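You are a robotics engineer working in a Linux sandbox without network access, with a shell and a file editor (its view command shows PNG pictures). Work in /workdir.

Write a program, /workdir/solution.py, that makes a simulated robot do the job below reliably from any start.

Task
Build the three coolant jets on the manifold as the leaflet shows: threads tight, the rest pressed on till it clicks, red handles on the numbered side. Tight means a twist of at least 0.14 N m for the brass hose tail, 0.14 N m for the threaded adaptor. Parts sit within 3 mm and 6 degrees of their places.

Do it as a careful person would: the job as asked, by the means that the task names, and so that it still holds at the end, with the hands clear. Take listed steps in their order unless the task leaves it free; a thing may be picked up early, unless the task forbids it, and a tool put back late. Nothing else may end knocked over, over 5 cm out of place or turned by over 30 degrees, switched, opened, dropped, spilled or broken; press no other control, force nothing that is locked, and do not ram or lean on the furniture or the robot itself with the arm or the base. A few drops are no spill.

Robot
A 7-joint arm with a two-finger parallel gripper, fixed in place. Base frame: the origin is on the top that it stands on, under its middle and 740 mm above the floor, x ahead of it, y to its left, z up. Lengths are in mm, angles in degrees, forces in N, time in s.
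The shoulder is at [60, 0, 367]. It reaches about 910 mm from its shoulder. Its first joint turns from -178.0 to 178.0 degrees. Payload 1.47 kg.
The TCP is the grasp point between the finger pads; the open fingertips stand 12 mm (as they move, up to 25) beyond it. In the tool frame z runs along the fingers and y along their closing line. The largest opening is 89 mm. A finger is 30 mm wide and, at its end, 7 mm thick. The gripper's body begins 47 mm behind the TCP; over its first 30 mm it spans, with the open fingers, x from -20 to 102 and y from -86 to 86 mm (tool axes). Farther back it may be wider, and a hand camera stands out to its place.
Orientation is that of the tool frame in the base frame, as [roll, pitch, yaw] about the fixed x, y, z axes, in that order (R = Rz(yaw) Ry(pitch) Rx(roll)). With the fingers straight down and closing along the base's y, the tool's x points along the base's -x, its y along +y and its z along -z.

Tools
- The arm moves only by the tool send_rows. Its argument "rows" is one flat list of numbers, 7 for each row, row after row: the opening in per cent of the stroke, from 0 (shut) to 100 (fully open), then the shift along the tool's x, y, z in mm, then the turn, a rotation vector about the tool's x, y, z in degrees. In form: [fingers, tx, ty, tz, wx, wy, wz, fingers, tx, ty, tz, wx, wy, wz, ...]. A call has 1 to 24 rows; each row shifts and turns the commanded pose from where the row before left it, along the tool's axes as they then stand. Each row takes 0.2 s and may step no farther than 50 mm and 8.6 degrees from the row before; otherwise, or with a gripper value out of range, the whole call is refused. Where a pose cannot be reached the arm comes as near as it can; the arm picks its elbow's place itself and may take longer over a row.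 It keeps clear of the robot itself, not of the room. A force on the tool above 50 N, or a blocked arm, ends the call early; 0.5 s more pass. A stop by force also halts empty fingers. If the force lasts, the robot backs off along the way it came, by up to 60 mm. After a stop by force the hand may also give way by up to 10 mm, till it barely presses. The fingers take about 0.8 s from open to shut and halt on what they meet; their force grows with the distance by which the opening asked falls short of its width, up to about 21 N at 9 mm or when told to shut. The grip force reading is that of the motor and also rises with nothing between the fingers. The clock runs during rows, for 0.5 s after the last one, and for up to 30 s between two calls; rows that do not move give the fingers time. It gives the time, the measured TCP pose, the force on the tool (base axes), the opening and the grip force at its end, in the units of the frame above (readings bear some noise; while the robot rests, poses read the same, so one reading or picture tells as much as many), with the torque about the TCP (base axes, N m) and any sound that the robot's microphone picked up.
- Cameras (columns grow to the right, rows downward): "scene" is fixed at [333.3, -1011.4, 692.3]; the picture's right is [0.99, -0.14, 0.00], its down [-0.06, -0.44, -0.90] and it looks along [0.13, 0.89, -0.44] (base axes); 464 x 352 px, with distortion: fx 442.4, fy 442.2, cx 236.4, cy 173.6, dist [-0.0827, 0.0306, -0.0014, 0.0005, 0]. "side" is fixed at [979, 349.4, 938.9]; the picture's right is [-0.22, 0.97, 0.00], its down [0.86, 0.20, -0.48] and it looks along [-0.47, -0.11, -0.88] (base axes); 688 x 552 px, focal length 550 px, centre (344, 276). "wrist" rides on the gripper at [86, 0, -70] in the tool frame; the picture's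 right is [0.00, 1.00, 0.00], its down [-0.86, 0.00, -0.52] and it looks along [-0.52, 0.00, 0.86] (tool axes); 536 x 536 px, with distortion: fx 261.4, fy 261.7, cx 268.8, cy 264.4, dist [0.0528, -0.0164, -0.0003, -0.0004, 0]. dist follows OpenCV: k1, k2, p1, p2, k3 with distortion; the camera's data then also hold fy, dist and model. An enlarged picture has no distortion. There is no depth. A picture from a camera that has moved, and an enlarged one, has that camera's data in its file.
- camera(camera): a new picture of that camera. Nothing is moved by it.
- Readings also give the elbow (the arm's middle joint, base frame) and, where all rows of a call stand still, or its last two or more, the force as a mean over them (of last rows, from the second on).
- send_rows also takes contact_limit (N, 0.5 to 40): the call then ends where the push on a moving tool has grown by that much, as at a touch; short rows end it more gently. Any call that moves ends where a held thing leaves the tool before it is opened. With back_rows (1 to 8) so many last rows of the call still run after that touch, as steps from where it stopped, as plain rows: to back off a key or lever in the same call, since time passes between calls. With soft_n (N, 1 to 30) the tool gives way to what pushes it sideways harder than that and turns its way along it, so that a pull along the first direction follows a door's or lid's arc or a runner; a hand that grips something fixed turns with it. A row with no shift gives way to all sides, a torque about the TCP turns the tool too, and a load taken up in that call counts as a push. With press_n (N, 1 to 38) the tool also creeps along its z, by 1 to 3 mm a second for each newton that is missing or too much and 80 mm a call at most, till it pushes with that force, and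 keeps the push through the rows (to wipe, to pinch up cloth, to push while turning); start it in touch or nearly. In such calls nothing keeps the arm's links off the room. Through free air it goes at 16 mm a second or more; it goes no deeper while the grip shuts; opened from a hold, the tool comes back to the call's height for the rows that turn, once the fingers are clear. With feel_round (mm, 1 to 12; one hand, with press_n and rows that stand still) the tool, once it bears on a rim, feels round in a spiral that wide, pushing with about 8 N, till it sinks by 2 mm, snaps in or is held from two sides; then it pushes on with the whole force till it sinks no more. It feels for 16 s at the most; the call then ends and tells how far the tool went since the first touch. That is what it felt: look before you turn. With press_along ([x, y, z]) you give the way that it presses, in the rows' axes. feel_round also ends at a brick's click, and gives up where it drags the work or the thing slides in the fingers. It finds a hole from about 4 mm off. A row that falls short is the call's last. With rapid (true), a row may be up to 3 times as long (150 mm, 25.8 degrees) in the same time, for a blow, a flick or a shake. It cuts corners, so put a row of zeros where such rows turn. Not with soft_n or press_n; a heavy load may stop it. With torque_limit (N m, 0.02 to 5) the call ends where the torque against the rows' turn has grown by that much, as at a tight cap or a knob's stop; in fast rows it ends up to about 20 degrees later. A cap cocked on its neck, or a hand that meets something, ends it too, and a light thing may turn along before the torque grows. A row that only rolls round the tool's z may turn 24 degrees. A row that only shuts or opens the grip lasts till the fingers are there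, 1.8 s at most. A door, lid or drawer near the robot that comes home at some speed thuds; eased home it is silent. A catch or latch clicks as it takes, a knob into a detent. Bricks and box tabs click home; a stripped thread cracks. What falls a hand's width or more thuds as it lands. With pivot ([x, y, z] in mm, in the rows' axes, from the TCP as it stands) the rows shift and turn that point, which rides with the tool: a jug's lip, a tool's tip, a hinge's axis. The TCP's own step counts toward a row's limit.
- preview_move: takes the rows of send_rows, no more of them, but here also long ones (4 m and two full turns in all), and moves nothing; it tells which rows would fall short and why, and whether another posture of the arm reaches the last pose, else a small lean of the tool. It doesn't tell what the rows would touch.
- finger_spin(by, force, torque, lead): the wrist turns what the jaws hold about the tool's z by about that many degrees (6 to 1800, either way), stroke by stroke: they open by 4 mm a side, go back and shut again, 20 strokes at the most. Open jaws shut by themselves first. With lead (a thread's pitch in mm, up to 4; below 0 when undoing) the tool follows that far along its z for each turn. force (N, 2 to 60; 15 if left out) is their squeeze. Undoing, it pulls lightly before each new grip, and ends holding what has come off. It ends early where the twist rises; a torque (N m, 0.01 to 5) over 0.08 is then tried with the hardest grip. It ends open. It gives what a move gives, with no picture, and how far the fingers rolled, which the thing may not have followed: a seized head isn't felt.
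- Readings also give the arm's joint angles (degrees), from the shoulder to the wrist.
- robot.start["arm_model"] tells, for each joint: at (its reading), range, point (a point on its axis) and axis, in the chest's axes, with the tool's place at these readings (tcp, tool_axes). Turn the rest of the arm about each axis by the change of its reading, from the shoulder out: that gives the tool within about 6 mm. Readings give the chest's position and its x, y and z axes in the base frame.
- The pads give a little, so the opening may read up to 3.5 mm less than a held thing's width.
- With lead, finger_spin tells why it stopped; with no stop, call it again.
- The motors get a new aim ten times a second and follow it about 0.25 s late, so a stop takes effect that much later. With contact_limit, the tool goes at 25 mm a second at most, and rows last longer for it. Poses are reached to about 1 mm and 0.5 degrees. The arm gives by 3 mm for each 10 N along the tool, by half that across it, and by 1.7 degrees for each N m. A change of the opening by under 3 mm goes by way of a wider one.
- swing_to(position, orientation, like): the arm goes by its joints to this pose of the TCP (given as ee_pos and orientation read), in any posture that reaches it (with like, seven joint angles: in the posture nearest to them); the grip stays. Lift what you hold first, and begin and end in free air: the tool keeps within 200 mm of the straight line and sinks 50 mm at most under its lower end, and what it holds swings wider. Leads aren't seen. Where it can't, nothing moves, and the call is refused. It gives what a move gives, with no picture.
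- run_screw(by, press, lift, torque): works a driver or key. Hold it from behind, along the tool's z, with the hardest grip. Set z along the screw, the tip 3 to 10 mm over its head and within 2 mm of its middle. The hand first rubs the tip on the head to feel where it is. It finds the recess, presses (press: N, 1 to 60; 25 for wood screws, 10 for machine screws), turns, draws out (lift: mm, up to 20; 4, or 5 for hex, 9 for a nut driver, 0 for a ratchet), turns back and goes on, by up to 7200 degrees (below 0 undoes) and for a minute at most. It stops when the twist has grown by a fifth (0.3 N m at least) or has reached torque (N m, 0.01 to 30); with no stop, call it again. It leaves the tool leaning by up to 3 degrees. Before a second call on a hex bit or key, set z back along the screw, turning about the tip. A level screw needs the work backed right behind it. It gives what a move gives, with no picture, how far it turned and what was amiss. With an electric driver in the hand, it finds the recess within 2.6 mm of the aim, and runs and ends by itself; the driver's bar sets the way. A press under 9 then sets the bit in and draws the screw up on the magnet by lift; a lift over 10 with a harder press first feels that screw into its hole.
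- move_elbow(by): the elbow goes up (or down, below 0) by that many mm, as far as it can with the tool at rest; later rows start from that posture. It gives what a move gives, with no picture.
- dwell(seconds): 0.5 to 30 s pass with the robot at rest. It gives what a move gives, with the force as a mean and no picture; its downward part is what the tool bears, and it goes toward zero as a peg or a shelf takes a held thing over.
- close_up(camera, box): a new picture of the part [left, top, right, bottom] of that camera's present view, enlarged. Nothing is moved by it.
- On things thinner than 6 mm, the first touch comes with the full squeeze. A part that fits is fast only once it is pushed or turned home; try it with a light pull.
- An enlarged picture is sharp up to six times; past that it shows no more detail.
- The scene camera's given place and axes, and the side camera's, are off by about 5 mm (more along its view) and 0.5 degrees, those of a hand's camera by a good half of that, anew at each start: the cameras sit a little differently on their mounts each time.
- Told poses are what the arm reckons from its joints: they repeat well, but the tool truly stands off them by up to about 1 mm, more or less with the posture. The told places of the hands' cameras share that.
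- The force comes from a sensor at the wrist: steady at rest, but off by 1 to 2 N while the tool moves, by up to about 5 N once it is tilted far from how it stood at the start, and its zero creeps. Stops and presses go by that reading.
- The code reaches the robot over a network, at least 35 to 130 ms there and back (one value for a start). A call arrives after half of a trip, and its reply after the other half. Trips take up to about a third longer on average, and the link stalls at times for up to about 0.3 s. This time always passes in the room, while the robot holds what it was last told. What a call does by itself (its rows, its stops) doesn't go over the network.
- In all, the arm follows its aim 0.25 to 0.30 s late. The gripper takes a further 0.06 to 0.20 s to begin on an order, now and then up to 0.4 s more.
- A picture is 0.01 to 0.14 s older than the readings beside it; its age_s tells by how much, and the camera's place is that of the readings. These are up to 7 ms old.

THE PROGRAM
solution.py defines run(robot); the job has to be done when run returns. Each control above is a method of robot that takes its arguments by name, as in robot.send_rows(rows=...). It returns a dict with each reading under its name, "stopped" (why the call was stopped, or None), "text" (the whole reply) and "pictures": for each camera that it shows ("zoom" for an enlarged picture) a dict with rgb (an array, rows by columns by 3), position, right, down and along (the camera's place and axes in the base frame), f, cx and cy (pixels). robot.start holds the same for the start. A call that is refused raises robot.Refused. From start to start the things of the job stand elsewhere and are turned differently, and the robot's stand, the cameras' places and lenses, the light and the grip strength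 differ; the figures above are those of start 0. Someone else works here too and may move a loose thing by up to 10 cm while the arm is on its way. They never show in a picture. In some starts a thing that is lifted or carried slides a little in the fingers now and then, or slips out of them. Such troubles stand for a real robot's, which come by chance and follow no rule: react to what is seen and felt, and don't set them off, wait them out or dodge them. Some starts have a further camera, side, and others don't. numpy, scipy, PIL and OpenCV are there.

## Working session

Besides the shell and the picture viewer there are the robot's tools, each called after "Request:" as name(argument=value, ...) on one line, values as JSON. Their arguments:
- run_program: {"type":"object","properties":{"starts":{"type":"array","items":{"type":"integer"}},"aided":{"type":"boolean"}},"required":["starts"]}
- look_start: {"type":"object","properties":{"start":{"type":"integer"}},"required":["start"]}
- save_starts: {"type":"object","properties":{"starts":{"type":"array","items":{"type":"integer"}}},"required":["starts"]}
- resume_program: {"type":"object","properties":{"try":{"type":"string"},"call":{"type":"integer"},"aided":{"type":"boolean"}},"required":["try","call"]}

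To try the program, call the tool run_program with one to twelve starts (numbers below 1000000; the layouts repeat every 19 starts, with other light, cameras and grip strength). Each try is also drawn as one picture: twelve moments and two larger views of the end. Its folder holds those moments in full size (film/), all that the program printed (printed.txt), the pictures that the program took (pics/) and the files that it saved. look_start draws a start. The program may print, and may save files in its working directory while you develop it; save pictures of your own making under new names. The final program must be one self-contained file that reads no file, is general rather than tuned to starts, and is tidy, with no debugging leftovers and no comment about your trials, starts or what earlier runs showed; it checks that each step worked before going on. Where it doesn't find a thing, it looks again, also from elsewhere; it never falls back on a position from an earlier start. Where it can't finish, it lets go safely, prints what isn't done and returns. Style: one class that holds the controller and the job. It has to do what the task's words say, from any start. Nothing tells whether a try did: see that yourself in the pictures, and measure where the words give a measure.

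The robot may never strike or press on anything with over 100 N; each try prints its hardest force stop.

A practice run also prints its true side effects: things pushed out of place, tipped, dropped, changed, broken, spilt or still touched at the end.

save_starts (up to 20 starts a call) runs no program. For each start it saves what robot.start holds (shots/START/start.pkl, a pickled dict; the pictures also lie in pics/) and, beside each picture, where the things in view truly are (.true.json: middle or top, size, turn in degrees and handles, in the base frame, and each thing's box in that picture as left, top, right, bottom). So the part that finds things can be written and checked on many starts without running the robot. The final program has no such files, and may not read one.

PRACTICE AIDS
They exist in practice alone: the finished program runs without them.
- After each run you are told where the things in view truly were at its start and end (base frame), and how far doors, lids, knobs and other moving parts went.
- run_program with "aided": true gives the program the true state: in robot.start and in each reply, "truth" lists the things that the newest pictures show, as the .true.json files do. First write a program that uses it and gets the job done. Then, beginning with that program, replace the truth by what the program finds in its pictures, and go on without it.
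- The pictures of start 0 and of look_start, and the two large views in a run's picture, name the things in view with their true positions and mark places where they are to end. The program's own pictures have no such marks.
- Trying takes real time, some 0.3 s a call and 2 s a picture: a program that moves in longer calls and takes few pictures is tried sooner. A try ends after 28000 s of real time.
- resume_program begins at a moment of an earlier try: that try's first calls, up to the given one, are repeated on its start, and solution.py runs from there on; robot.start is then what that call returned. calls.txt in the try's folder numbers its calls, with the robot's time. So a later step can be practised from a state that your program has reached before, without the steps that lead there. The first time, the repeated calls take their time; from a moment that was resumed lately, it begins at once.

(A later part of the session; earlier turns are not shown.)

```bash
cd /workdir; cat dev/src/60_survey.py dev/src/65_map.py
```

```text
    # Finding the manifold and the fixed things

    def find_manifold(self):
        bars = [bar for picture in self.robot.start["pictures"].values()
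                for bar in green_bars(make_view(picture), self.shoulder)]
        bars.sort(key=lambda bar: -bar[0])
        self.take_posture(np.clip(self.bearing(bars[0][1]), -75, 75) if bars else 0.0)
        for sideways in (0, 60, -60, 120, -120, None):
            for _, middle, yaw in bars[:4]:
                view = self.look(middle, 230, 480)
                if view is None:
                    continue
                poses = [(middle, turn(2, yaw + by)) for by in np.arange(-15, 15.1, 1.5)]
                fit = seek(view, MANIFOLD, poses, 90, spacing=6, grain=1.8)[0]
                fit = refine(view, MANIFOLD, fit.foot, fit.axes, np.eye(3), [UP], 4, (6, 4, 2.5, 1.5))
                if fit.score > 0.45:
                    return fit, view
            if sideways is not None:
                self.move(np.r_[self.pose[:3], self.bearing(self.tcp) + 180 + sideways, 10])
                bars = green_bars(self.snap(self.tcp * [1, 1, 0], 2000), self.shoulder)
        return None, None

    def calibrate(self, fit, views):
        """Fits the manifold's place and the error of the camera's mount to several views together."""
        def manifold(values):
            return np.r_[values[:2], 0], turn(2, values[2])

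        def errors(values):
            foot, axes = manifold(values)
            parts = [((project(self.aim(view, values[3:]), edges.points @ axes.T + foot) - found)
                      * edges.normals).sum(1) * np.sqrt(weights * len(weights)) / scale_at(view, foot)
                     for view, (edges, found, weights) in zip(views, observed)]
            return np.concatenate(parts + [values[3:] * [0.1, 0.1, 0.1, 2, 2, 2]])

        values = np.r_[fit.foot[:2], heading(fit.axes[:, 0]), self.mount_error]
        foot, axes = manifold(values)
        fits = []
        for view in views:
            rough = seek(view, MANIFOLD, [(foot, axes)], 14, spacing=4, grain=1.2)[0]
            fits.append(refine(view, MANIFOLD, rough.foot, axes, np.eye(3), [UP], 4, (4, 3, 2, 1.2)))
        for reach in (1.5, 1.2, 1.0):
            observed = []
            for view, each in zip(views, fits):
                edges = contour(view, MANIFOLD, each.foot, each.axes, 4)
                observed.append((edges, *nearest_edges(view, edges, 1.0, 1.5 + reach * scale_at(view, foot))))
            values = least_squares(errors, values, loss="soft_l1", f_scale=0.4).x
            errors(values)
            foot, axes = manifold(values)
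            fits = [Record(form=MANIFOLD, foot=foot, axes=axes)] * len(views)
        self.mount_error = values[3:]
        return fits[0]

    @staticmethod
    def lettering(view, manifold, side):
        """How strongly the block's long face on this side (1 or -1) shows dark signs under the ports."""
        along, z = np.meshgrid(np.arange(-14, 14, 0.5), np.arange(13, 31, 0.5))
        contrasts = []
        for x, _, _ in MANIFOLD.rings:
            face = np.dstack([along + x, np.full(z.shape, side * 18.7), z])
            pixels = project(view, face @ manifold.axes.T + manifold.foot)
            if in_sight(view, pixels).all():
                patch = cv2.GaussianBlur(sample(tone(view.rgb).mean(2), pixels), (0, 0), 1)
                contrasts.append(np.median(patch) - np.percentile(patch, 3))
        return np.median(contrasts) if contrasts else 0.0

    def find_leaflet(self):
        """Finds the leaflet, and bars the room behind it and beyond the work for the hand and the arm."""
        foot, axes = self.manifold.foot, self.manifold.axes
        poses = [(foot + axes[:, 1] * 190, axes @ turn(2, by) @ turn(0, LEAFLET.lean)) for by in np.arange(-24, 24.1, 2)]
        for sideways in (0, 25, -25):
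            yaws = heading(axes[:, 1]) + sideways + np.array([0, 20, -20, 40, -40])
            view = self.look(foot + axes @ [0, 230, 80], 330, 480, yaws, (0, 10, -15), 28)
            if view is None:
                continue
            fit = seek(view, LEAFLET, poses, 130, spacing=8, grain=2.5)[0]
            fit = refine(view, LEAFLET, fit.foot, fit.axes, np.eye(3)[:2], [UP], 6, (12, 8, 5, 3))
            if fit.score > 0.4:
                self.leaflet = fit
                self.fixtures.append(solid(fit.foot + fit.axes @ [0, 150, -70], (215, 156, 72), fit.axes))
                depth = (fit.foot - foot) @ axes[:, 1] + 200
                break
        else:
            depth = 150
        along = (self.shoulder - foot) @ axes[:, 0]
        self.bounds = [solid(foot + axes @ [0, depth + 200, 0], (2000, 200, 2000), axes)]
        self.bounds += [solid(foot + axes[:, 0] * side * (max(590, side * along + 250) + 200), (200, 2000, 2000), axes)
                        for side in (1, -1)]

    def find_fixtures(self):
        """Finds the manifold, its numbered side, and the strip and the leaflet beside it."""
        fit, first = self.find_manifold()
        if fit is None:
            return False
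        close = {}
        for side, end in ((1, 1), (1, -1), (-1, -1), (-1, 1)):
            yaws = heading(fit.axes[:, 0]) + side * 90 + np.array([0, 20, -20, 40, -40, 60, -60])
            middle = fit.foot * [1, 1, 0] + fit.axes[:, 0] * end * 85 + UP * 25
            close[side, end] = self.look(middle, 90, 200, yaws, (0, -10, 10, 25), 29)
        close = {place: view for place, view in close.items() if view}
        if len(close) < 2:
            return False
        manifold = self.calibrate(fit, [first, *close.values()])
        if sum(side * (self.lettering(view, manifold, -side) - 0.2) for (side, _), view in close.items()) < 0:
            manifold.axes = manifold.axes @ turn(2, 180)
        self.manifold = manifold
        self.fixtures = solids_of(manifold)
        poses = [(manifold.foot - manifold.axes[:, 1] * 100, manifold.axes @ turn(2, by)) for by in range(-12, 13, 2)]
        strip = seek(first, STRIP, poses, 60, spacing=5, grain=1.8)[0]
        strip = refine(first, STRIP, strip.foot, strip.axes, np.eye(3)[:2], [UP], 4, (5, 3, 2, 1.5))
        if strip.score > 0.4:
            self.strip = strip
            self.fixtures += solids_of(strip)
        self.ports = [Record(place=manifold.foot + manifold.axes @ [x, 0, z], parts=[]) for x, z, _ in MANIFOLD.rings]
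        self.find_leaflet()
        return True


    # Keeping track of the loose parts

    def on_manifold(self, place):
        """A place in the manifold's own frame."""
        return (place - self.manifold.foot) @ self.manifold.axes

    def supports(self, place, margin):
        """The heights of the topmost surfaces within a margin of a place."""
        slack = {0.0: -np.inf}
        for thing in filter(None, (self.manifold, self.strip)):
            own = (place - thing.foot) @ thing.axes
            slack.update({high: (abs(own[:2]) - corners.max(0)).max() for corners, _, high in thing.form.prisms})
        floor = max(z for z in slack if slack[z] < -margin)
        return [z for z in slack if z >= floor and slack[z] < margin]

    def identify(self, view, pixel):
        """The part that shows at a pixel, standing or lying, if there is one."""
        place = on_plane(view, pixel, 24.0)
        forms = likely_shapes(view, pixel, scale_at(view, place))
        best = Record(score=0.0)
        for fitter, rise, sure in ((fit_standing, 24.0, 0.7), (fit_lying, 12.0, 1.0)):
            for form in forms:
                for z in self.supports(place, 18):
                    fit = fitter(view, form, on_plane(view, pixel, z + rise) - UP * rise, 15)
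                    if fit.score > best.score and z == max(self.supports(middle_of(fit), 5)):
                        fit.score = judge(view, fit)
                        best = max(best, fit, key=lambda each: each.score)
            if best.score > sure:
                break
        return best if best.score > 0.5 and wholly_shown(view, best) else None

    def parts_in(self, view, known=()):
        """The loose parts that a view shows, other than the known ones."""
        plate = self.fixtures[0]
        known = [*known, *self.built]
        hidden = covered(view, [corners_of(body) for body in STAND + self.fixtures if body is not plate])
        for part in known:
            hidden |= silhouette(view, part)
        scale = scale_at(view, on_plane(view, np.array(hidden.shape[::-1]) / 2, 20.0))
        hidden = widened(hidden | (view.free < 1), 2 * scale)
        parts = []
        for pixel in busy_spots(view, scale, hidden):
            along, across, _ = self.on_manifold(on_plane(view, pixel, 24.0))
            if hidden[int(pixel[1]), int(pixel[0])] > 1 or abs(along) > 560 or not -240 < across < 400:
                continue
            part = self.identify(view, pixel)
            if part and apart(part, parts + known):
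                parts.append(part)
                hidden[widened(silhouette(view, part), 3 * scale) > 0] = 2
        return parts

    def sees(self, view, places):
        """Which places on the bench a view shows so well that a part there would be found."""
        around = np.array([[18, 0, 0], [-18, 0, 0], [0, 18, 0], [0, -18, 0], [0, 0, 52]])
        shown = in_sight(view, project(view, places[:, None] + around)).all(1) & (places @ view.axes[:, 2] > view.eye @ view.axes[:, 2])
        return shown & ~blocked(view.eye, places + UP * 12, self.screens)

    def notice(self, view):
        """Brings what is known of the loose parts up to date with a view."""
        held = [self.in_world(self.held, view)] if self.held else []
        kept, confirmed = [], []
        for part in self.loose:
            if wholly_shown(view, part):
                fit = fit_standing(view, part.form, part.foot, 6) if standing(part) else None
                if fit is None or judge(view, fit) < 0.68:
                    fit = self.identify(view, project(view, middle_of(part)))
                if fit and apart(fit, confirmed + held + self.built):
                    confirmed.append(fit)
                    continue
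            kept.append(part)
        found = confirmed + self.parts_in(view, confirmed + held)
        for part in kept:
            if apart(part, found) and not self.sees(view, (middle_of(part) * [1, 1, 0])[None])[0]:
                found.append(part)
        self.loose = found

    def lacking(self):
        """The shapes of which fewer parts are known than the job needs."""
        known = self.loose + self.built + [self.held] * bool(self.held)
        return [form for form, ports in STEPS if sum(part.form is form for part in known) < len(ports)]

    def search(self, near):
        """Looks over the bench, from a place outward, till no part is lacking or all has been seen twice."""
        cells = np.stack(np.meshgrid(np.arange(-500, 501, 25), np.arange(-200, 301, 25), 0), -1).reshape(-1, 3)
        cells = cells @ self.manifold.axes.T + self.manifold.foot
        column = cells[:, None] + UP * np.array([[20], [45], [70]])
        cells = cells[(distances(column, STAND + self.fixtures).min(1) > 10) & (self.radius(cells) < 900)]
        for half, distance, tilts in ((190, 400, (13, 0, 28, -15, -28, 45)), (130, 300, (-10, 30, 13, -28, 45))):
            unseen = cells
            while self.lacking() and len(unseen):
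                crowd = (length(cells[:, None] - unseen) < half * 0.9).sum(1)
                target = cells[np.argmax(crowd * np.exp(-length(cells - near) / 500))]
                view = self.look(target + UP * 15, half, distance, tilts=tilts)
                left = unseen
                if view:
                    self.notice(view)
                    left = unseen[~self.sees(view, unseen)]
                if len(left) == len(unseen):
                    hard = unseen[length(unseen - target).argmin()]
                    view = self.look(hard + UP * 15, 100, 280, tilts=tilts)
                    if view:
                        self.notice(view)
                    left = unseen[length(unseen - hard) > 70]
                unseen = left

    def footprint(self):
        """The edges of the area that what stands on the bench shows to be bench."""
        stood = [points_of(thing) for thing in (self.manifold, self.strip, self.leaflet, *self.loose) if thing]
        stood = np.vstack(stood + [corners_of(STAND[1])])
        return ConvexHull(stood[stood[:, 2] < 20, :2]).equations

    def survey(self):
        """Finds the fixed things and the parts; tells whether the manifold is among them."""
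        for _ in range(3):
            try:
                if self.bounds or self.find_fixtures():
                    self.search(self.manifold.foot)
                    self.bench = self.footprint()
                    return True
            except Setback as setback:
                print(f"Looking again, as {setback.args[0]}.")
        return False
```

```bash
cd /workdir; cat solution.py; echo -----; cat dev/xp.py; echo ------; cat dev/wrap.py; echo -----; cat dev/sol_dev.py; echo ----; cat dev/t_s.py; ls; ls runs 2>/dev/null | tail -30
```

```text
import sys
sys.path.insert(0,'/workdir/dev')
from xp import *
def loop(s,ref,slack,limit,dz=-1.3,n=22,tag='press'):
    u=level(s.bearing(ref)); B=np.array([u,np.cross(UP,u),UP])
    for k in range(n):
        F=np.array(s.state['ft_force'])-slack
        if F[2]>limit: break
        d=np.r_[.5*F[:2]+.4*(ref-s.tcp)[:2],dz]; step(s,B@d,ref,tag)
def relax(s,ref):
    u=level(s.bearing(ref)); B=np.array([u,np.cross(UP,u),UP]); step(s,B@(s.tcp-s.commanded[0]),ref,'relax')
def pull(s,ref,slack,F=-3,n=4):
    for k in range(n):
        if (step(s,(0,0,1),ref,'pull')-slack)[2]<F: break
    step(s,(0,0,-k-1),ref,'back')
def jets(s):
    s.snap(s.tcp-UP*80,90); m=s.manifold; out=[]
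    for k in (1,2,3):
        T=sorted([t for t in s.truth if t['name'] in FORMS and length(np.array(t['centre'][:2])-s.ports[k].place[:2])<9 and t['centre'][2]>60],key=lambda t:t['centre'][2])
        out.append(' '.join('%d-%d/%d'%(*t['foot_top_z'],t['tilt']) for t in T))
    log('JETS',' | '.join(out))
def run(robot):
    s=resumed(robot,'021_start65',592)
    part=s.ports[2].parts[-1]; log('== jet 2')
    s.go(np.r_[part.foot[:2],225,135,0]); h=s.close_in(part,42,135); ref=s.tcp; slack=np.array(s.state['ft_force']); s.set_gap(0)
    loop(s,ref,slack,18); relax(s,ref); pull(s,ref,slack,-5); s.set_gap(42); show(s,'open',ref); s.reach(raised(s.pose,60)); jets(s)
    for n in (3,1):
        s.fetch(s.ports[n],NOZZLE); log('== nozzle on jet',n)
        def press_on(seated):
            ref=seated[:3]; slack=np.array(s.state['ft_force']); step(s,(0,0,-5),ref,'near')
            loop(s,ref,slack,17 if n==3 else 13.5,n=16); relax(s,ref); pull(s,ref,slack,-5)
            if n==1:
                for k in range(8):
                    step(s,(0,1,0),ref,'side',n=0)
                    if abs(s.tcp-ref)[:2].max()>2.5: break
                step(s,(0,-k-1,0),ref,'back'); pull(s,ref,slack); loop(s,ref,slack,17); relax(s,ref); pull(s,ref,slack,-5)
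        s.press_on=press_on; s.mount_on(s.ports[n]); show(s,'done',s.tcp); jets(s)
-----
import sys
sys.path.insert(0,'/workdir/dev')
from wrap import *
def show(s,tag,ref):
    st=s.state; u=level(s.bearing(ref)); B=np.array([u,np.cross(UP,u),UP])
    log('%-6s'%tag,'cmd',B@(s.commanded[0]-ref),'pos',B@(s.tcp-ref),'F',B@st['ft_force'],'T',(B@st['ft_torque']*100).round(),st['finger_gap'],s.heard); s.heard=''
def step(s,d,ref,tag='',n=1,**k):
    """shift the commanded pose by d = (radial, tangential, up)"""
    u=level(s.bearing(ref)); w=d[0]*u+d[1]*np.cross(UP,u)+d[2]*UP; place,axes=s.commanded
    r=JetBuilder.call(s,'send_rows',rows=[float(v) for v in [s.opening,*(w@axes),0,0,0]+[s.opening,0,0,0,0,0,0]*n],**k)
    if not r['stopped'] and 'press_n' not in k: s.commanded=place+w,axes
    show(s,tag,ref); return np.array(s.state['ft_force'])
------
import sys,pickle,time,os
sys.path.insert(0,'/workdir/dev')
import core
from core import *
LOG=open('log.txt','a')
def log(*a): print(*a,file=LOG,flush=True)
core.print=lambda *a: (log('>>>',*a),print(*a) if not str(a[0]).startswith('Trying') else None)
np.set_printoptions(precision=1,suppress=True,linewidth=200)
def slim(t): return None if t is None else Record(**{k:(v.name if k=='form' else v) for k,v in vars(t).items() if k not in('view','fit')})
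def lean(ax): return round(float(np.degrees(np.arccos(min(1,ax[2,2])))),1)
T0=time.time()
FORMS={f.name:f for f in (TAIL,ADAPTOR,VALVE,GREY,GREEN,NOZZLE)}; FORMS.update(m=MANIFOLD,s=STRIP,l=LEAFLET)
class Dev(JetBuilder):
    nview=0; ncall=0; truth=None; verbose=False
    def call(s,control,**k):
        j0=s.joints; r=super().call(control,**k); s.ncall+=1
        if control in('finger_spin','swing_to'): log('   ',control,j0.round(),'->',s.joints.round(),s.state['elbow'],'t',s.state['time'])
        if r.get('truth') and r['pictures']: s.truth=r['truth']
        if control=='preview_move' and 'would fall short' in r['text']: log('   preview:',r['text'][:160].replace('\n','|'))
        extra=[l[:120].replace('; the commanded pose is now the measured one','') for l in r['text'].split('\n') if l and not l.startswith(('time','ee_pos','orient','ft_','finger_gap','gripper_f','joint','elbow','chest','mean force','stops so far','force, mean','hardest press'))]
        extra=['TOUCH' if 'changed by as much' in l else l for l in extra]
        if 'ee_pos' in r and (extra or 'press_n' in k): log('   #%d'%s.ncall,control[:6],r.get('ee_pos'),r.get('ft_force'),r.get('finger_gap'),extra)
        return r
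    def snap(s,target,half,fingers=True):
        v=super().snap(target,half,fingers); s.nview+=1; v.n=s.nview
        pickle.dump(dict(view=Record(**{**vars(v),'free':v.free.astype(np.uint8)}),truth=s.truth,target=target,half=half,manifold=s.manifold,call=s.ncall,mount=s.mount,error=s.mount_error,held=slim(s.held),gap=s.state['finger_gap'],loose=[slim(p) for p in s.loose],built=[[slim(p) for p in q.parts] for q in s.ports]),open('v%03d.pkl'%s.nview,'wb'))
        return v
    def err(s,p):
        if not s.truth: return ''
        c=middle_of(p)-(p.axes[:,1]*3.5 if p.form is VALVE else 0)
        t=min((t for t in s.truth if t['name']==p.form.name),key=lambda t:length(t['centre']-c),default=None)
        return '' if t is None else 'err %s yaw %.0f/%s tilt %s/%s'%(c-t['centre'],heading(p.axes[:,0]),t['yaw'],lean(p.axes),t['tilt'])
    def find_fixtures(s):
        ok=super().find_fixtures(); m=s.manifold
        if ok: log('man',m.foot,heading(m.axes[:,0]).round(2),s.mount_error.round(2).tolist(),'strip',s.strip and round(s.strip.score,2),'leaflet',s.leaflet and round(s.leaflet.score,2)); pickle.dump((m,s.strip,s.leaflet,s.mount_error),open('fix.pkl','wb'))
        return ok
    def search(s,near):
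        n=s.nview; super().search(near); log('search v%d..%d loose %d lacking %s'%(n+1,s.nview,len(s.loose),[f.name for f in s.lacking()]))
    def add(s,port,form):
        n=[p is port for p in s.ports].index(True); s.save()
        log('==',form.name,n,'#%d t=%.0f real=%.0f'%(s.ncall,s.state['time'],time.time()-T0)); return super().add(port,form)
    def approach(s,part):
        g=super().approach(part); s.last=(g,part); return g
    def pick(s,part):
        super().pick(part); g,p=s.last
        log(' pick v%d #%d'%(s.nview,s.ncall),p.foot,round(getattr(p,'score',0),2),s.err(p),'| pose',g.pose[3:],'gt',g.grip.tilt,'direct' if s.held.direct else 'RELAY','gap',s.held.width,'foot',s.held.foot)
    def check_held(s,view):
        f=s.held.foot.copy(); sc=super().check_held(view)
        log(' held v%d %.2f'%(view.n,sc),'moved',s.held.foot-f,'J',s.joints.round().astype(int).tolist(),s.err(s.in_world(s.held,view))); return sc
    def put_down(s,**k):
        super().put_down(**k); log(' put #%d'%s.ncall,s.loose[-1].foot)
    def check_top(s,port):
        r=super().check_top(port); p=port.parts[-1]
        log(' top v%d #%d'%(s.nview,s.ncall),r and (round(p.score,2),p.foot-s.seat(port,len(port.parts)-1),s.err(p))); return r
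    def save(s):
        class P(pickle.Pickler):
            def persistent_id(_,o):
                if isinstance(o,Record):
                    if hasattr(o,'cache') and o is not s.lens: return 'view'
                    return next((k for k,f in FORMS.items() if f is o),None)
        d={k:v for k,v in vars(s).items() if k not in('robot','grips','skins','state','last')}
        P(open('ck%03d.pkl'%s.ncall,'wb')).dump(d)
def resumed(robot,run,call):
    class U(pickle.Unpickler):
        def persistent_load(_,k): return FORMS.get(k)
    s=Dev.__new__(Dev); vars(s).update(U(open('/workdir/runs/%s/ck%03d.pkl'%(run,call),'rb')).load())
    s.robot=robot; s.state=robot.start; s.skins={}; s.grips={f.name:grips_of(f) for f,_ in STEPS}
    if 'ee_pos' not in s.state: s.call('dwell',seconds=.5)
    return s
def go_on(s):
    for k,(form,numbers) in enumerate(STEPS):
        for n in numbers:
            if len(s.ports[n].parts)<max(k,1) and not s.add(s.ports[n],form): log('FAILED'); return
-----
import sys
sys.path.insert(0,'/workdir/dev')
from wrap import *
def run(robot):
    s=Dev(robot); s.verbose=True; t=time.time()
    s.run()
    log('real',time.time()-t,'sim',s.state['time'])
----
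from t_b import *
def jets(run,ns):
  for n in ns:
    d=load(f'/workdir/runs/{run}/v%03d.pkl'%n); m=d.manifold; out=[]
    for k in (1,2,3):
        c=m.foot+m.axes[:,0]*70*(k-1.5)
        T=sorted([t for t in d.truth if t['name'] in FORMS and length(np.array(t['centre'][:2])-c[:2])<9 and t['centre'][2]>60],key=lambda t:t['centre'][2])
        out.append(' '.join('%d-%d/%d'%(*t['foot_top_z'],t['tilt']) for t in T))
    print(run[-2:],n,' | '.join(out))
jets('021_start65',[68,75,76,80,81,89,90,92,93,94,98,99,100]); jets('016_start51',[78,81,86,91]); jets('016_start50',[87,93,96]); jets('016_start49',[62,73]); jets('022_start65',[85,86])
__pycache__
dev
m1.png
m2.png
m3.png
pics
runs
shots
solution.py
start0
008_start0
009_start0
010_start0
010_start13
011_start20
011_start21
011_start23
011_start26
011_start27
011_start30
011_start31
011_start32
011_start34
011_start36
012_start0
013_start0
014_start0
014_start27
015_start27
016_start38
016_start49
016_start50
016_start51
017_start50
018_start50
019_start50
020_start60
021_start65
022_start65
023_start65
```

```bash
cd /workdir; cut -c1-170 runs/023_start65/log.txt | head -150
```

```text
== jet 2
press  cmd [-0.   0.  -1.5] pos [ 0.1  0.  -0.1] F [-0.8  0.   2.9] T [-2. -5. -1.] 24.8 heard: snapheard: pop
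press  cmd [-0.3  0.  -2.8] pos [ 0.1  0.  -1.4] F [-0.8 -0.1  3.3] T [-2. -0. -1.] 24.8 
press  cmd [-0.5 -0.  -4.1] pos [ 0.4  0.1 -1.4] F [-1.3 -0.2  5.3] T [-1.  6. -2.] 24.8 
press  cmd [-1.1 -0.1 -5.4] pos [ 0.2 -0.1 -1.6] F [-1.7  0.2  8.5] T [-2.  8. -2.] 24.8 
press  cmd [-1.7  0.  -6.7] pos [ 0.3 -0.1 -1.6] F [-2.2  0.2 10.4] T [ 1. 11. -3.] 24.8 
press  cmd [-2.7  0.2 -8. ] pos [-0.1 -0.2 -1.6] F [-1.6  0.2 11.4] T [ 3.  6. -3.] 24.8 
press  cmd [-3.3  0.3 -9.3] pos [-0.1 -0.3 -1.7] F [-1.9  0.4 13.2] T [ 2.  9. -2.] 24.8 
press  cmd [ -4.    0.6 -10.6] pos [ 0.   0.  -1.8] F [-2.1 -0.1 16.2] T [-2.  9. -2.] 24.8 
press  cmd [ -4.8   0.6 -11.9] pos [-0.3  0.  -1.8] F [-1.4 -0.1 17.4] T [-3.  5. -1.] 24.8 
press  cmd [ -5.1   0.5 -13.2] pos [-0.3  0.1 -1.9] F [-1.6 -0.  19.1] T [-3.  5. -2.] 24.8 
relax  cmd [-0.3  0.1 -1.9] pos [-0.6 -0.3 -1.4] F [-0.1  0.4  1.4] T [  2. -14.  -2.] 24.8 
pull   cmd [-0.3  0.1 -0.9] pos [-0.4 -0.2 -0.5] F [-0.9  0.1  3. ] T [-2. -9. -3.] 24.8 
pull   cmd [-0.3  0.1  0.1] pos [-0.4 -0.3 -0.1] F [-0.4  0.2  0.8] T [ -2. -10.  -1.] 24.8 
pull   cmd [-0.3  0.1  1.1] pos [-0.4 -0.2  0.8] F [-0.2  0.1  0.1] T [-1. -9. -2.] 24.8 
pull   cmd [-0.3  0.1  2.1] pos [-0.5 -0.4  1.6] F [-0.4  0.2  0.1] T [-2. -9. -2.] 24.8 
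back   cmd [-0.3  0.1 -1.9] pos [-0.  -0.1 -0.2] F [-0.7 -0.   3.1] T [-0. -5. -2.] 24.8 
open   cmd [-0.3  0.1 -1.9] pos [-0.1 -0.3 -1.7] F [-0.7 -0.   0.5] T [ -2. -10.  -2.] 42.0 
JETS 51-102/0 90-143/0 131-163/0 | 52-103/0 91-144/0 132-164/0 | 52-103/0 91-144/0 132-164/0
 pick v83 #610 [744.2 298.8   0. ] 0.95 err [ 0.2 -0.2  0. ] yaw 0/-138.0 tilt 0.0/0 | pose [195.  12.] gt 12 RELAY gap 25.6 foot [-12.   -0.   27.3]
 held v84 0.86 moved [ 0.3  0.  -0.2] J [32, 45, 5, 96, -6, 27, 4] err [ 0.2  0.2 -0.2] yaw 21/-117.0 tilt 0.5/0
 put #617 [573.4 382.2   0. ]
 pick v85 #625 [572.1 382.    0. ] 0.95 err [0.1 0.  0. ] yaw 0/-117.0 tilt 0.0/0 | pose [210.   0.] gt 0 direct gap 24.8 foot [-0.3  0.1 26.6]
== nozzle on jet 3
 held v86 0.90 moved [ 0.2 -0.  -0.3] J [36, 19, -9, 111, 4, 50, 70] err [-0.5 -0.   0.3] yaw -74/169.0 tilt 0.3/0
near   cmd [ 0.1 -0.1  9.6] pos [ 0.4 -0.6  9.5] F [-0.4  0.   0.3] T [-2. -6. -3.] 24.8 
press  cmd [-0.2  0.1  8.3] pos [-0.3  0.3  9. ] F [-0.3 -0.1  1.5] T [-2. -4. -2.] 24.8 
press  cmd [ 0. -0.  7.] pos [ 0.6 -0.4  7.9] F [-0.4 -0.   3.1] T [-2. -4. -2.] 24.8 
press  cmd [-0.2  0.2  5.7] pos [0.5 0.1 7.4] F [-0.3 -0.1  3.7] T [-2. -4. -2.] 24.8 
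press  cmd [-0.4  0.1  4.4] pos [0.3 0.4 5.8] F [-0.3 -0.1  3.5] T [-3. -4. -2.] 24.8 
press  cmd [-0.5 -0.1  3.1] pos [ 0.8 -0.2  5.7] F [-0.5  0.1  5.5] T [-2. -4. -2.] 24.8 
press  cmd [-0.8  0.   1.8] pos [ 1.1 -0.4  5.5] F [-0.6 -0.   6.8] T [-2. -7. -2.] 24.8 
press  cmd [-1.4  0.2  0.5] pos [ 1.  -0.2  5.3] F [-0.8 -0.2  8. ] T [-0. -9. -3.] 24.8 
press  cmd [-2.   0.2 -0.8] pos [ 1.  -0.2  4.7] F [-0.6 -0.1  8.8] T [-2. -6. -2.] 24.8 
press  cmd [-2.5  0.2 -2.1] pos [0.1 0.2 4.4] F [-0.5 -0.1  9.2] T [-1. -5. -2.] 24.8 
press  cmd [-2.6  0.1 -3.4] pos [ 0.2 -0.2  4.1] F [-0.6 -0.1 10.7] T [-1. -8. -2.] 24.8 
press  cmd [-2.8  0.2 -4.7] pos [ 0.8 -0.3  3.4] F [-0.5 -0.1 12. ] T [-4. -7. -3.] 24.8 
press  cmd [-3.2  0.3 -6. ] pos [ 1.1 -0.1  3.2] F [-0.5 -0.1 13.4] T [-2. -4. -2.] 24.8 
press  cmd [-3.7  0.3 -7.3] pos [-1.  -0.  -0.1] F [-0.4 -0.  10.5] T [-2. -4. -3.] 24.8 heard: snap
press  cmd [-3.3  0.3 -8.6] pos [ 0.3 -0.2 -0.7] F [-0.6 -0.1 11.5] T [-4. -5. -3.] 24.8 
press  cmd [-3.6  0.3 -9.9] pos [ 1.  -0.  -0.8] F [-0.8  0.1 13.8] T [-5. -4. -3.] 24.8 
press  cmd [ -4.2   0.4 -11.2] pos [ 0.5 -0.2 -1. ] F [-0.7  0.1 15.1] T [-6. -7. -3.] 24.8 
relax  cmd [ 0.5 -0.2 -1. ] pos [ 0.5 -0.3 -0.5] F [-0.3 -0.1  2.2] T [-5. -9. -2.] 24.8 
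pull   cmd [ 0.5 -0.2  0. ] pos [ 0.1  0.1 -0.2] F [-0.5 -0.1  0.3] T [-6. -8. -2.] 24.8 
pull   cmd [ 0.5 -0.2  1. ] pos [0.5 0.1 0.7] F [-0.4 -0.1  0.4] T [-3. -4. -3.] 24.8 
pull   cmd [ 0.5 -0.2  2. ] pos [ 0.5 -0.   1.7] F [-0.4 -0.   0.1] T [-2. -4. -2.] 24.8 
pull   cmd [ 0.5 -0.2  3. ] pos [0.6 0.1 2.5] F [-0.5 -0.1  0.3] T [-1. -7. -2.] 24.8 
back   cmd [ 0.5 -0.2 -1. ] pos [ 1.2 -0.3  0.4] F [-1.1  0.   3.7] T [-2.  0. -2.] 24.8 
done   cmd [-0.1 -0.  -0.2] pos [0. 0. 0.] F [-0.4 -0.   0.6] T [-1. -5. -3.] 41.2 
JETS 51-102/0 90-143/0 131-163/0 | 52-103/0 91-144/0 132-164/0 | 52-103/0 91-144/0 132-164/0 152-190/0
 pick v88 #640 [805.9 277.5   0. ] 0.93 err [-0.1 -0.5  0. ] yaw 0/147.0 tilt 0.0/0 | pose [195.  24.] gt 24 RELAY gap 25.6 foot [-13.5   0.   27.8]
 held v89 0.87 moved [ 0.5 -0.  -0.4] J [32, 42, 3, 108, -13, 6, 10] err [0.2 0.3 0.8] yaw 22/168.0 tilt 0.1/0
 put #647 [573.2 382.    0. ]
 pick v90 #655 [572.4 381.6   0. ] 0.95 err [-0.6 -0.4  0. ] yaw 0/169.0 tilt 0.0/0 | pose [210.   0.] gt 0 direct gap 25.2 foot [-0.1  0.  26.6]
== nozzle on jet 1
 held v91 0.91 moved [ 0.4 -0.2 -0. ] J [24, -3, -2, 141, 0, 43, 67] err [0.1 0.4 0.3] yaw -75/94.0 tilt 0.5/1
near   cmd [ 0.1 -0.   9.6] pos [ 1.2 -0.2  9.6] F [-0.3 -0.1  0.6] T [-0. -3. -2.] 25.2 
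press  cmd [-0.4  0.1  8.3] pos [0.  0.5 8.5] F [-0.2 -0.2  0.6] T [-0. -1. -3.] 25.2 
press  cmd [-0.3 -0.1  7. ] pos [-0.1  0.2  7.8] F [-0.4 -0.3  1.7] T [ 0. -2. -2.] 25.2 
press  cmd [-0.4 -0.3  5.7] pos [0.3 0.4 6.9] F [-0.7 -0.2  3.4] T [ 1. -2. -2.] 25.2 
press  cmd [-0.7 -0.4  4.4] pos [ 0.1 -0.1  6.5] F [-0.8  0.5  4.2] T [ 3. -1. -1.] 25.2 
press  cmd [-1.  -0.   3.1] pos [0.1 0.2 5.9] F [-1.  -0.3  5.9] T [-1. -2. -1.] 25.2 
press  cmd [-1.4 -0.2  1.8] pos [0.2 0.1 5.5] F [-1.3 -0.   7.8] T [ 1. -0. -1.] 25.2 
press  cmd [-2.  -0.1  0.5] pos [0.2 0.1 4.8] F [-2.   0.1  9.3] T [ 3.  1. -1.] 25.2 
press  cmd [-2.9  0.  -0.8] pos [-0.2 -0.1  4.5] F [-0.7  0.4  9.7] T [ 0. -4. -1.] 25.2 
press  cmd [-3.   0.3 -2.1] pos [0.1 0.2 4.2] F [-1.6 -0.1 11.3] T [ 1. -4. -1.] 25.2 
press  cmd [-3.7  0.3 -3.4] pos [-0.2  0.3  3.7] F [-0.7 -0.1 13.1] T [-0. -6.  0.] 25.2 
press  cmd [-3.8  0.2 -4.7] pos [-0.7  0.3  1.3] F [ 0.4 -0.1 10.6] T [ 0. -4. -2.] 25.2 
press  cmd [-3.2  0.1 -6. ] pos [-0.3  0.6 -0.4] F [-0.4 -0.3 10.8] T [-1. -3. -2.] 25.2 heard: snap
press  cmd [-3.1 -0.2 -7.3] pos [ 0.1  0.3 -0.6] F [-1.2  0.5 13.9] T [-1. -3. -2.] 25.2 
press  cmd [-3.6  0.1 -8.6] pos [ 0.1  0.4 -0.7] F [-1.3  0.1 15.7] T [ 1. -0. -1.] 25.2 
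relax  cmd [ 0.1  0.4 -0.7] pos [-0.1  0.4 -0.6] F [-0.3  0.2  1.6] T [ 0. -4. -2.] 25.2 
pull   cmd [0.1 0.4 0.3] pos [-0.3  0.4 -0.5] F [-0.1 -0.1 -1.4] T [-1. -4. -2.] 25.2 
pull   cmd [0.1 0.4 1.3] pos [-0.1  0.5 -0.4] F [-0.4 -0.2 -5. ] T [-1. -6. -1.] 25.2 
back   cmd [ 0.1  0.4 -0.7] pos [ 0.2  0.2 -0.4] F [-1.3 -0.2  0.1] T [ 2.  0. -3.] 25.2 
side   cmd [ 0.1  1.4 -0.7] pos [ 0.3  0.5 -0.5] F [-2.5 -1.8  1.2] T [-5.  1. -2.] 25.2 
side   cmd [ 0.1  2.4 -0.7] pos [ 0.   0.7 -0.4] F [-1.1 -3.   0.5] T [-9. -4. -2.] 25.2 
side   cmd [ 0.1  3.4 -0.7] pos [-0.   1.2 -0.2] F [-1.6 -4.8  0.8] T [-9. -1.  0.] 25.2 
side   cmd [ 0.1  4.4 -0.7] pos [ 1.3  4.4 -0.1] F [-0.4 -0.6  0.4] T [-5. -1. -2.] 25.2 heard: pop
back   cmd [ 0.1  0.4 -0.7] pos [-0.1  0.3 -0.4] F [-0.2  0.3  0.4] T [ 6. -8. -2.] 25.2 
pull   cmd [0.1 0.4 0.3] pos [0.  0.5 0.7] F [-0.4  0.1  1.1] T [ 3. -6. -2.] 25.2 
pull   cmd [0.1 0.4 1.3] pos [-0.1  0.4  1.5] F [-0.2  0.2  0.1] T [ 1. -5. -2.] 25.2 
pull   cmd [0.1 0.4 2.3] pos [0.  0.5 2.5] F [-0.4 -0.1  0.1] T [ 4. -5. -2.] 25.2 
pull   cmd [0.1 0.4 3.3] pos [0.  0.5 3.4] F [-0.4 -0.2  0.2] T [ 1. -5. -2.] 25.2 
back   cmd [ 0.1  0.4 -0.7] pos [0.7 0.6 0.6] F [-0.8 -0.   3.6] T [ 0.  0. -2.] 25.2 
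press  cmd [-0.4  0.2 -2. ] pos [0.4 0.6 0.3] F [-0.4  0.1  4. ] T [ 2. -5. -2.] 25.2 
press  cmd [-0.6  0.1 -3.3] pos [ 0.2  0.1 -0.6] F [-0.3  0.1  4.7] T [ 2. -5. -2.] 25.2 
press  cmd [-0.7  0.3 -4.6] pos [ 0.9  0.2 -1. ] F [-0.9  0.   8.2] T [ 3.  1. -2.] 25.2 
press  cmd [-1.3  0.3 -5.9] pos [ 1.   0.3 -1.1] F [-0.7 -0.2  9.6] T [-0. -1. -2.] 25.2 
press  cmd [-2.   0.2 -7.2] pos [ 1.3 -0.1 -1.2] F [-0.7  0.1 11.3] T [ 4. -4. -1.] 25.2 
press  cmd [-2.7  0.4 -8.5] pos [ 0.6  0.1 -1.3] F [-0.4 -0.5 12.9] T [-0. -9. -2.] 25.2 
press  cmd [-3.   0.2 -9.8] pos [ 1.1  0.1 -1.4] F [-0.8 -0.2 14.9] T [ 2. -4. -2.] 25.2 
press  cmd [ -3.7   0.1 -11.1] pos [ 1.7 -0.4 -1.5] F [-0.8 -0.  18.1] T [ 3. -3. -2.] 25.2 
relax  cmd [ 1.7 -0.4 -1.5] pos [ 2.2 -0.6 -0.8] F [-0.6  0.1  2.1] T [ 5. -4. -2.] 25.2 
pull   cmd [ 1.7 -0.4 -0.5] pos [ 2.1 -0.5 -0.7] F [-0.5  0.1  1.1] T [ 3. -6. -2.] 25.2 
pull   cmd [ 1.7 -0.4  0.5] pos [ 1.7 -0.4  0.6] F [-0.4 -0.   0.9] T [ 2. -4. -2.] 25.2 
pull   cmd [ 1.7 -0.4  1.5] pos [ 1.8 -0.5  1.4] F [-0.4 -0.2  0.3] T [ 0. -4. -2.] 25.2 
pull   cmd [ 1.7 -0.4  2.5] pos [ 1.8 -0.3  2.5] F [-0.4 -0.2  0.1] T [ 2. -3. -2.] 25.2 
back   cmd [ 1.7 -0.4 -1.5] pos [ 2.2 -0.5  0.1] F [-1.1  0.   3.8] T [ 1.  2. -2.] 25.2 
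done   cmd [0.1 0.2 0.1] pos [0. 0. 0.] F [-0.4 -0.3  0.6] T [ 2. -6. -2.] 41.2 
JETS 52-103/0 91-144/0 132-164/0 152-190/1 | 52-103/0 91-144/0 132-164/0 | 52-103/0 91-144/0 132-164/0 152-190/0
```

```bash
cd /workdir; cp dev/sol_dev.py solution.py; cat dev/sol_inj.py; grep -n "valve" -A6 runs/021_start65/log.txt | grep -E "==|held|top|>>>" | cut -c1-190 | head -30; echo; for r in 016_start38 016_start49 016_start50 016_start51 020_start60 014_start0 015_start27; do echo $r; awk '/^== /{on=($0~/valve/)} on&&/held|top/' runs/$r/log.txt | cut -c1-170; done
```

```text
import sys
sys.path.insert(0,'/workdir/dev')
from wrap import *
class Inj(Dev):
    """practice only: makes faults on purpose to try the recovery steps"""
    done=()
    def once(s,key):
        if key in s.done: return False
        s.done+=(key,); log(' INJECT',key); return True
    def mount_on(s,port):
        n=[p is port for p in s.ports].index(True); f=s.held.form
        if n==1 and not threaded(f) and s.once('drop '+f.name):
            for place in s.free_places()[::3]:
                pose=np.r_[place+UP*85,s.bearing(place)+180+(len(s.done)*37%120-60),66]
                if s.radius(place)>480 and distances(carried(s.hand_points(40),pose[None]),s.obstacles()).min()>15 and s.go(pose): break
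            else: log('no drop place'); s.n=n; return super().mount_on(port)
            s.set_gap(45); s.set_gap(0); s.move(s.pose)
        s.n=n; super().mount_on(port)
    def press_on(s,seated):
        f=s.held.form
        if s.n==2 and (f is GREY or f is NOZZLE) and s.once('perch '+f.name): s.move(raised(seated,6),step=1.5,contact_limit=2); return
        super().press_on(seated)
        if s.n==2 and f is VALVE and s.once('turn'): s.move(s.pose+[0,0,0,-25,0],step=2); log('  torque',s.state['ft_torque'])
        if s.n==3 and not f.symmetry and s.once('bend '+f.name):
            p=s.pose; s.move(np.r_[p[:3]+level(p[3]+(90 if f is GREEN else 0))*(7 if f is GREY else 4),p[3],10*(f is not GREEN)],step=2); log('  force',s.state['ft_force'],s.state['ft_torque'])
    def straighten(s,part,seat,askew):
        log('  straighten askew %.1f lean %.1f'%(askew,lean_of(part))); super().straighten(part,seat,askew)
    def tighten(s,part):
        t=s.state['time']; r=super().tighten(part); log('  tighten',r,part.turned,'%.0fs'%(s.state['time']-t)); return r
def run(robot):
    s=Inj(robot); t=time.time()
    s.run()
    log('real',time.time()-t,'sim',s.state['time'])
45:== coolant valve 1 #241 t=590 real=627
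48:>>> Trying again, as the coolant valve slipped out of the fingers.
52- held v37 0.74 moved [ 0.4 -0.1 -0.7] J [35, 10, -12, 144, 5, 27, 63] err [0.2 0.  0.7] yaw 44/45.0 tilt 0.4/0
54- top v38 #283 (0.77, array([0. , 0. , 0.4]), 'err [-0.2  0.   0.6] yaw 46/45.0 tilt 0.2/0')
55:== coolant valve 2 #283 t=678 real=720
57- held v40 0.77 moved [ 0.8  0.  -0.7] J [40, 19, -14, 130, 9, 32, 64] err [-0.5  0.6  0.6] yaw 45/44.0 tilt 0.5/0
61- top v41 #301 (0.82, array([0.1, 0.1, 0.1]), 'err [0.1 0.3 0.3] yaw 40/37.0 tilt 0.3/0')
66:== coolant valve 3 #319 t=729 real=771
68- held v45 0.76 moved [ 0.1 -0.1 -0.6] J [42, 29, -14, 114, 12, 38, 65] err [-0.8 -0.1  0.1] yaw 44/44.0 tilt 0.4/0
70- top v46 #336 (0.8, array([ 0.1,  0.1, -0.2]), 'err [-0.2  0.2  0. ] yaw 46/45.0 tilt 0.2/0')
71-== long grey hose piece 1 #336 t=758 real=803

016_start38
016_start49
 held v33 0.70 moved [ 0.4 -0.4 -0.6] J [16, 6, -32, 150, 7, 26, 69] err [0.6 0.1 0.4] yaw -1/0.0 tilt 0.7/1
 top v34 #179 (0.1, 0.76, array([ 0.1, -0.9,  1.5]), 'err [ 0.6 -0.2  0.3] yaw 1/1.0 tilt 0.0/0')
 held v36 0.72 moved [ 0.5 -0.4 -0.4] J [-21, 14, 7, 137, -3, 29, 79] err [ 0.5 -0.3  0.5] yaw -0/0.0 tilt 0.5/0
 top v37 #198 (0.6, 0.74, array([ 0. , -0.4,  0.7]), 'err [0.6 0.6 0.8] yaw 1/1.0 tilt 0.0/0')
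 held v39 0.60 moved [ 0.3 -0.1 -0.7] J [-38, 12, -14, 140, 4, 52, -3] err [-0.3 -1.6  0.7] yaw 127/127.0 tilt 0.5/0
 held v41 0.72 moved [ 0.2 -0.4 -0.4] J [-18, 24, 7, 122, -5, 34, 82] err [ 0.7  0.1 -0.4] yaw -1/0.0 tilt 0.5/0
 top v42 #234 (0.7, 0.73, array([ 0.1, -0.3,  0.5]), 'err [0.6 0.5 1. ] yaw 1/1.0 tilt 0.0/0')
016_start50
 held v39 0.68 moved [ 0.6 -0.2 -1.2] J [36, 12, 15, 153, -11, 16, 8] err [-0.3  0.   1.2] yaw 114/113.0 tilt 0.9/0
 held v41 0.75 moved [ 0.4 -0.3 -0.6] J [31, -2, 4, 159, 0, 23, 80] err [-0.3  0.4  0.4] yaw 44/45.0 tilt 0.6/0
 top v42 #262 (0.3, 0.75, array([ 0.8, -0.4,  1.4]), 'err [-0.6  0.4  0.5] yaw 46/46.0 tilt 0.0/0')
 held v54 0.65 moved [ 0.2 -0.4  1.9] J [53, 22, 0, 128, 0, 54, 0] err [-0.7 -0.3 -0.3] yaw -8/-4.0 tilt 0.9/1
 held v56 0.73 moved [ 0.7 -0.3 -0.6] J [57, 9, -19, 146, 6, 26, 78] err [-0.6 -0.1  0.4] yaw 43/43.0 tilt 0.2/0
 top v57 #340 (0.2, 0.78, array([ 0.8, -0.6,  1.7]), 'err [-1.   0.9  0.4] yaw 46/45.0 tilt 0.0/0')
 held v60 0.72 moved [ 0.8 -0.3 -0.8] J [63, 20, -24, 130, 15, 32, 72] err [-0.  -0.4  0.3] yaw 45/44.0 tilt 0.3/0
 top v61 #361 (0.1, 0.77, array([ 0.7, -0.6,  1.6]), 'err [-0.5  0.2  0.4] yaw 45/44.0 tilt 0.0/0')
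016_start51
 held v30 0.76 moved [ 0.3 -0.2 -0.6] J [-62, 12, -8, 140, 4, 28, -73] err [-0.3 -0.   1. ] yaw 90/89.0 tilt 0.2/0
 top v31 #172 (-0.1, 0.8, array([ 0.9, -0.1,  1.6]), 'err [-0.4  0.3  0.2] yaw 89/89.0 tilt 0.0/0')
 held v33 0.76 moved [ 0.3 -0.2 -0.6] J [-46, 2, -20, 154, 2, 24, -68] err [0.3 0.7 0.9] yaw 90/90.0 tilt 0.1/0
 top v34 #191 (1.0, 0.81, array([0.6, 0.2, 0.9]), 'err [-0.4  0.3  1.2] yaw 90/90.0 tilt 0.0/0')
 held v36 0.81 moved [ 1.  -0.1 -0.7] J [-51, 42, -14, 108, 40, 10, -30] err [ 1.  -0.8  1.7] yaw -158/-159.0 tilt 0.2/0
   #216 send_r [274.8, -504.5, 169.4] [0.3, 0.0, -0.4] 0.0 ['heard: thud', 'stopped in row 9: the held thing left the tool']
 held v40 0.79 moved [ 0.5 -0.2 -0.5] J [-54, -8, -7, 166, -2, 22, 120] err [-0.6  0.4  0.1] yaw 91/84.0 tilt 0.1/0
 top v41 #244 (0.3, 0.78, array([-1.1, -0.3,  1.8]), 'err [-0.4  1.3  0.5] yaw 89/83.0 tilt 0.0/0')
020_start60
 held v44 0.63 moved [ 0.3 -0.2 -0.9] J [-50, 11, 19, 143, -8, 27, 67] err [-0.8  0.9  0.7] yaw -3/8.0 tilt 0.5/0
 top v45 #327 (0.79, array([0.1, 0. , 0.1]), 'err [-0.3  0.9  0.3] yaw 12/11.0 tilt 0.1/0')
 top v46 #336 (0.81, array([ 0.2,  0. , -0.4]), 'err [ 0.2  0.9 -0.1] yaw 2/2.0 tilt 0.2/0')
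 held v48 0.73 moved [ 0.3 -0.2 -0.3] J [-52, 21, 26, 129, -16, 33, 76] err [-0.5  0.9  0.4] yaw 0/1.0 tilt 0.3/0
014_start0
015_start27
```

```bash
cd /workdir; awk '/^== yellow/{on=1} on' runs/021_start65/log.txt | cut -c1-190 | head -60
```

```text
== yellow nozzle 1 #592 t=1248 real=1383
 pick v82 #601 [744.2 298.7   0. ] 0.94 err [ 0.2 -0.3  0. ] yaw 0/-138.0 tilt 0.0/0 | pose [195.  12.] gt 12 RELAY gap 25.6 foot [-12.4   0.   28. ]
 held v83 0.84 moved [ 0.2 -0.   0.1] J [32, 46, 5, 96, -7, 27, 5] err [-0.2 -0.5  0. ] yaw 21/-117.0 tilt 0.2/0
   #606 send_r [578.0, 385.9, 30.1] [-0.7, -0.3, 0.9] 25.6 ['TOUCH']
 put #608 [573.1 382.3   0. ]
 pick v84 #616 [573. 382.   0.] 0.94 err [0. 0. 0.] yaw 0/-117.0 tilt 0.0/0 | pose [210.   0.] gt 0 direct gap 24.8 foot [-0.1  0.1 27.4]
 INJECT drop yellow nozzle
>>> Trying again, as the yellow nozzle slipped out of the fingers.
search v86..85 loose 3 lacking []
 pick v86 #635 [578.5 320.8  14.6] 0.85 err [ 0.1  0.1 -0.1] yaw -70/8.0 tilt 104.3/107 | pose [290.2 -22.3] gt 82.0 RELAY gap 26.0 foot [-16.9   0.   24.5]
 held v87 0.95 moved [ 0.  -0.1 -0.9] J [0, 84, 40, 49, 20, 80, -120] err [-0.1  0.3  0.4] yaw 127/71.0 tilt 19.1/19
 put #643 [572.3 382.8   0. ]
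    swing_to [  -4.   75.   41.   58.   22.   80. -117.] -> [ 23. -22.   1. 139.   0.  52.  -0.] [5.9, -22.0, 659.3] t 1365.4
 pick v88 #655 [483.8 375.1   0. ] 0.94 err [-0.2  0.1  0. ] yaw 0/-92.0 tilt 0.0/0 | pose [210.   0.] gt 0 direct gap 26.0 foot [-0.1  0.1 26.8]
 held v89 0.90 moved [ 0.1  0.1 -0.3] J [24, -3, -2, 141, 0, 43, 66] err [-0.3  0.3  0.7] yaw -74/-166.0 tilt 0.3/0
   #661 send_r [434.4, 149.9, 180.4] [-0.5, -0.2, 10.4] 26.0 ['heard: pop']
   #662 send_r [435.1, 149.4, 178.3] [-0.5, -0.2, 10.5] 26.0 ['heard: snap']
 top v90 #666 (0.95, array([ 0.5,  0.3, -0.4]), 'err [-0.1  0.7 -0.9] yaw -0/-166.0 tilt 2.5/3')
== yellow nozzle 2 #666 t=1396 real=1556
 pick v91 #674 [574.3 379.9   0. ] 0.94 err [ 0.3 -0.1  0. ] yaw 0/73.0 tilt 0.0/0 | pose [210.   0.] gt 0 direct gap 25.6 foot [-0.4  0.  27.4]
 held v92 0.84 moved [ 0.  -0.  -0.1] J [32, 8, -7, 127, 2, 45, 69] err [-0.6 -0.   0.3] yaw -75/-2.0 tilt 0.2/0
 INJECT perch yellow nozzle
   #680 send_r [481.0, 199.0, 187.1] [-0.2, -0.4, 0.3] 25.6 ['TOUCH']
 top v93 #683 (0.95, array([0.1, 0.2, 8. ]), 'err [-0.1  0.1 -0.5] yaw 0/-2.0 tilt 0.6/1')
   #686 send_r [483.8, 199.7, 212.7] [-0.4, -0.6, 14.5] 0.0 ['heard: snap']
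 top v94 #691 (0.96, array([ 0.5,  0.3, -0.7]), 'err [-0.5  0.2 -0.2] yaw 0/-2.0 tilt 2.3/2')
== yellow nozzle 3 #691 t=1436 real=1601
 pick v95 #699 [805.6 277.3   0. ] 0.94 err [-0.4 -0.7  0. ] yaw 0/147.0 tilt 0.0/0 | pose [195.  24.] gt 24 RELAY gap 25.6 foot [-12.6   0.   27.2]
 held v96 0.86 moved [ 1.2 -0.1 -0.4] J [30, 43, 5, 108, -19, 6, 15] err [0.8 0.2 0.5] yaw 22/169.0 tilt 0.2/0
 put #706 [572.5 381.9   0. ]
 pick v97 #714 [572.  381.5   0. ] 0.94 err [ 0.  -0.5  0. ] yaw 0/168.0 tilt 0.0/0 | pose [210.   0.] gt 0 direct gap 25.2 foot [ 0.2 -0.  26.1]
 held v98 0.90 moved [ 0.1 -0.1 -0.1] J [29, 19, -2, 112, 1, 49, 72] err [-0.4 -0.4  0.3] yaw -75/94.0 tilt 0.1/0
 INJECT bend yellow nozzle
   #723 send_r [528.2, 253.2, 176.8] [-0.5, 0.1, 8.3] 25.2 ['heard: snap']
  force [-0.5, 0.1, 8.3] [0.09, 0.04, -0.03]
 top v99 #727 (0.95, array([ 0.9, -0.1, -0.4]), 'err [-0.6 -0.2 -1. ] yaw 0/95.0 tilt 6.5/6')
  straighten askew 0.0 lean 6.5
 top v100 #736 False
>>> Trying again, as the yellow nozzle did not stay in its place.
    swing_to [ 22.  12.   6. 103.  -1.  65.  -2.] -> [ 23. -22.   1. 139.   0.  52.  -0.] [6.2, -21.8, 659.1] t 1524.0
search v101..106 loose 1 lacking []
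    swing_to [ 70. -35. -30. 148. -23.  52.  18.] -> [ 23. -21.   0. 139.   0.  53.  -0.] [7.0, -22.1, 659.1] t 1619.2
>>> Trying again, as a yellow nozzle is no longer where it was.
search v109..125 loose 1 lacking []
    swing_to [ 22. -25. -53. 131. -25.  76. -19.] -> [ 23. -21.   0. 139.   0.  52.   0.] [6.9, -23.1, 658.9] t 1865.5
>>> Trying again, as no way was found to take a yellow nozzle.
search v127..126 loose 1 lacking []
>>> Trying again, as a yellow nozzle is no longer where it was.
    swing_to [-31. -28. -42. 138. -20.  66. -16.] -> [ 23. -21.   1. 139.   0.  52.   0.] [6.8, -22.1, 658.9] t 1904.4
search v129..154 loose 0 lacking ['yellow nozzle']
search v155..160 loose 1 lacking []
    swing_to [ -3. -38.  36. 148.  29.  54. -23.] -> [ 23. -21.   0. 139.   0.  53.  -0.] [7.0, -22.1, 659.1] t 2317.1
>>> Trying again, as a yellow nozzle is no longer where it was.
search v163..163 loose 1 lacking []
>>> Trying again, as a yellow nozzle is no longer where it was.
search v166..166 loose 1 lacking []
>>> Trying again, as no way was found to take a yellow nozzle.
search v168..196 loose 0 lacking ['yellow nozzle']
search v197..203 loose 1 lacking []
>>> Trying again, as a yellow nozzle is no longer where it was.
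```

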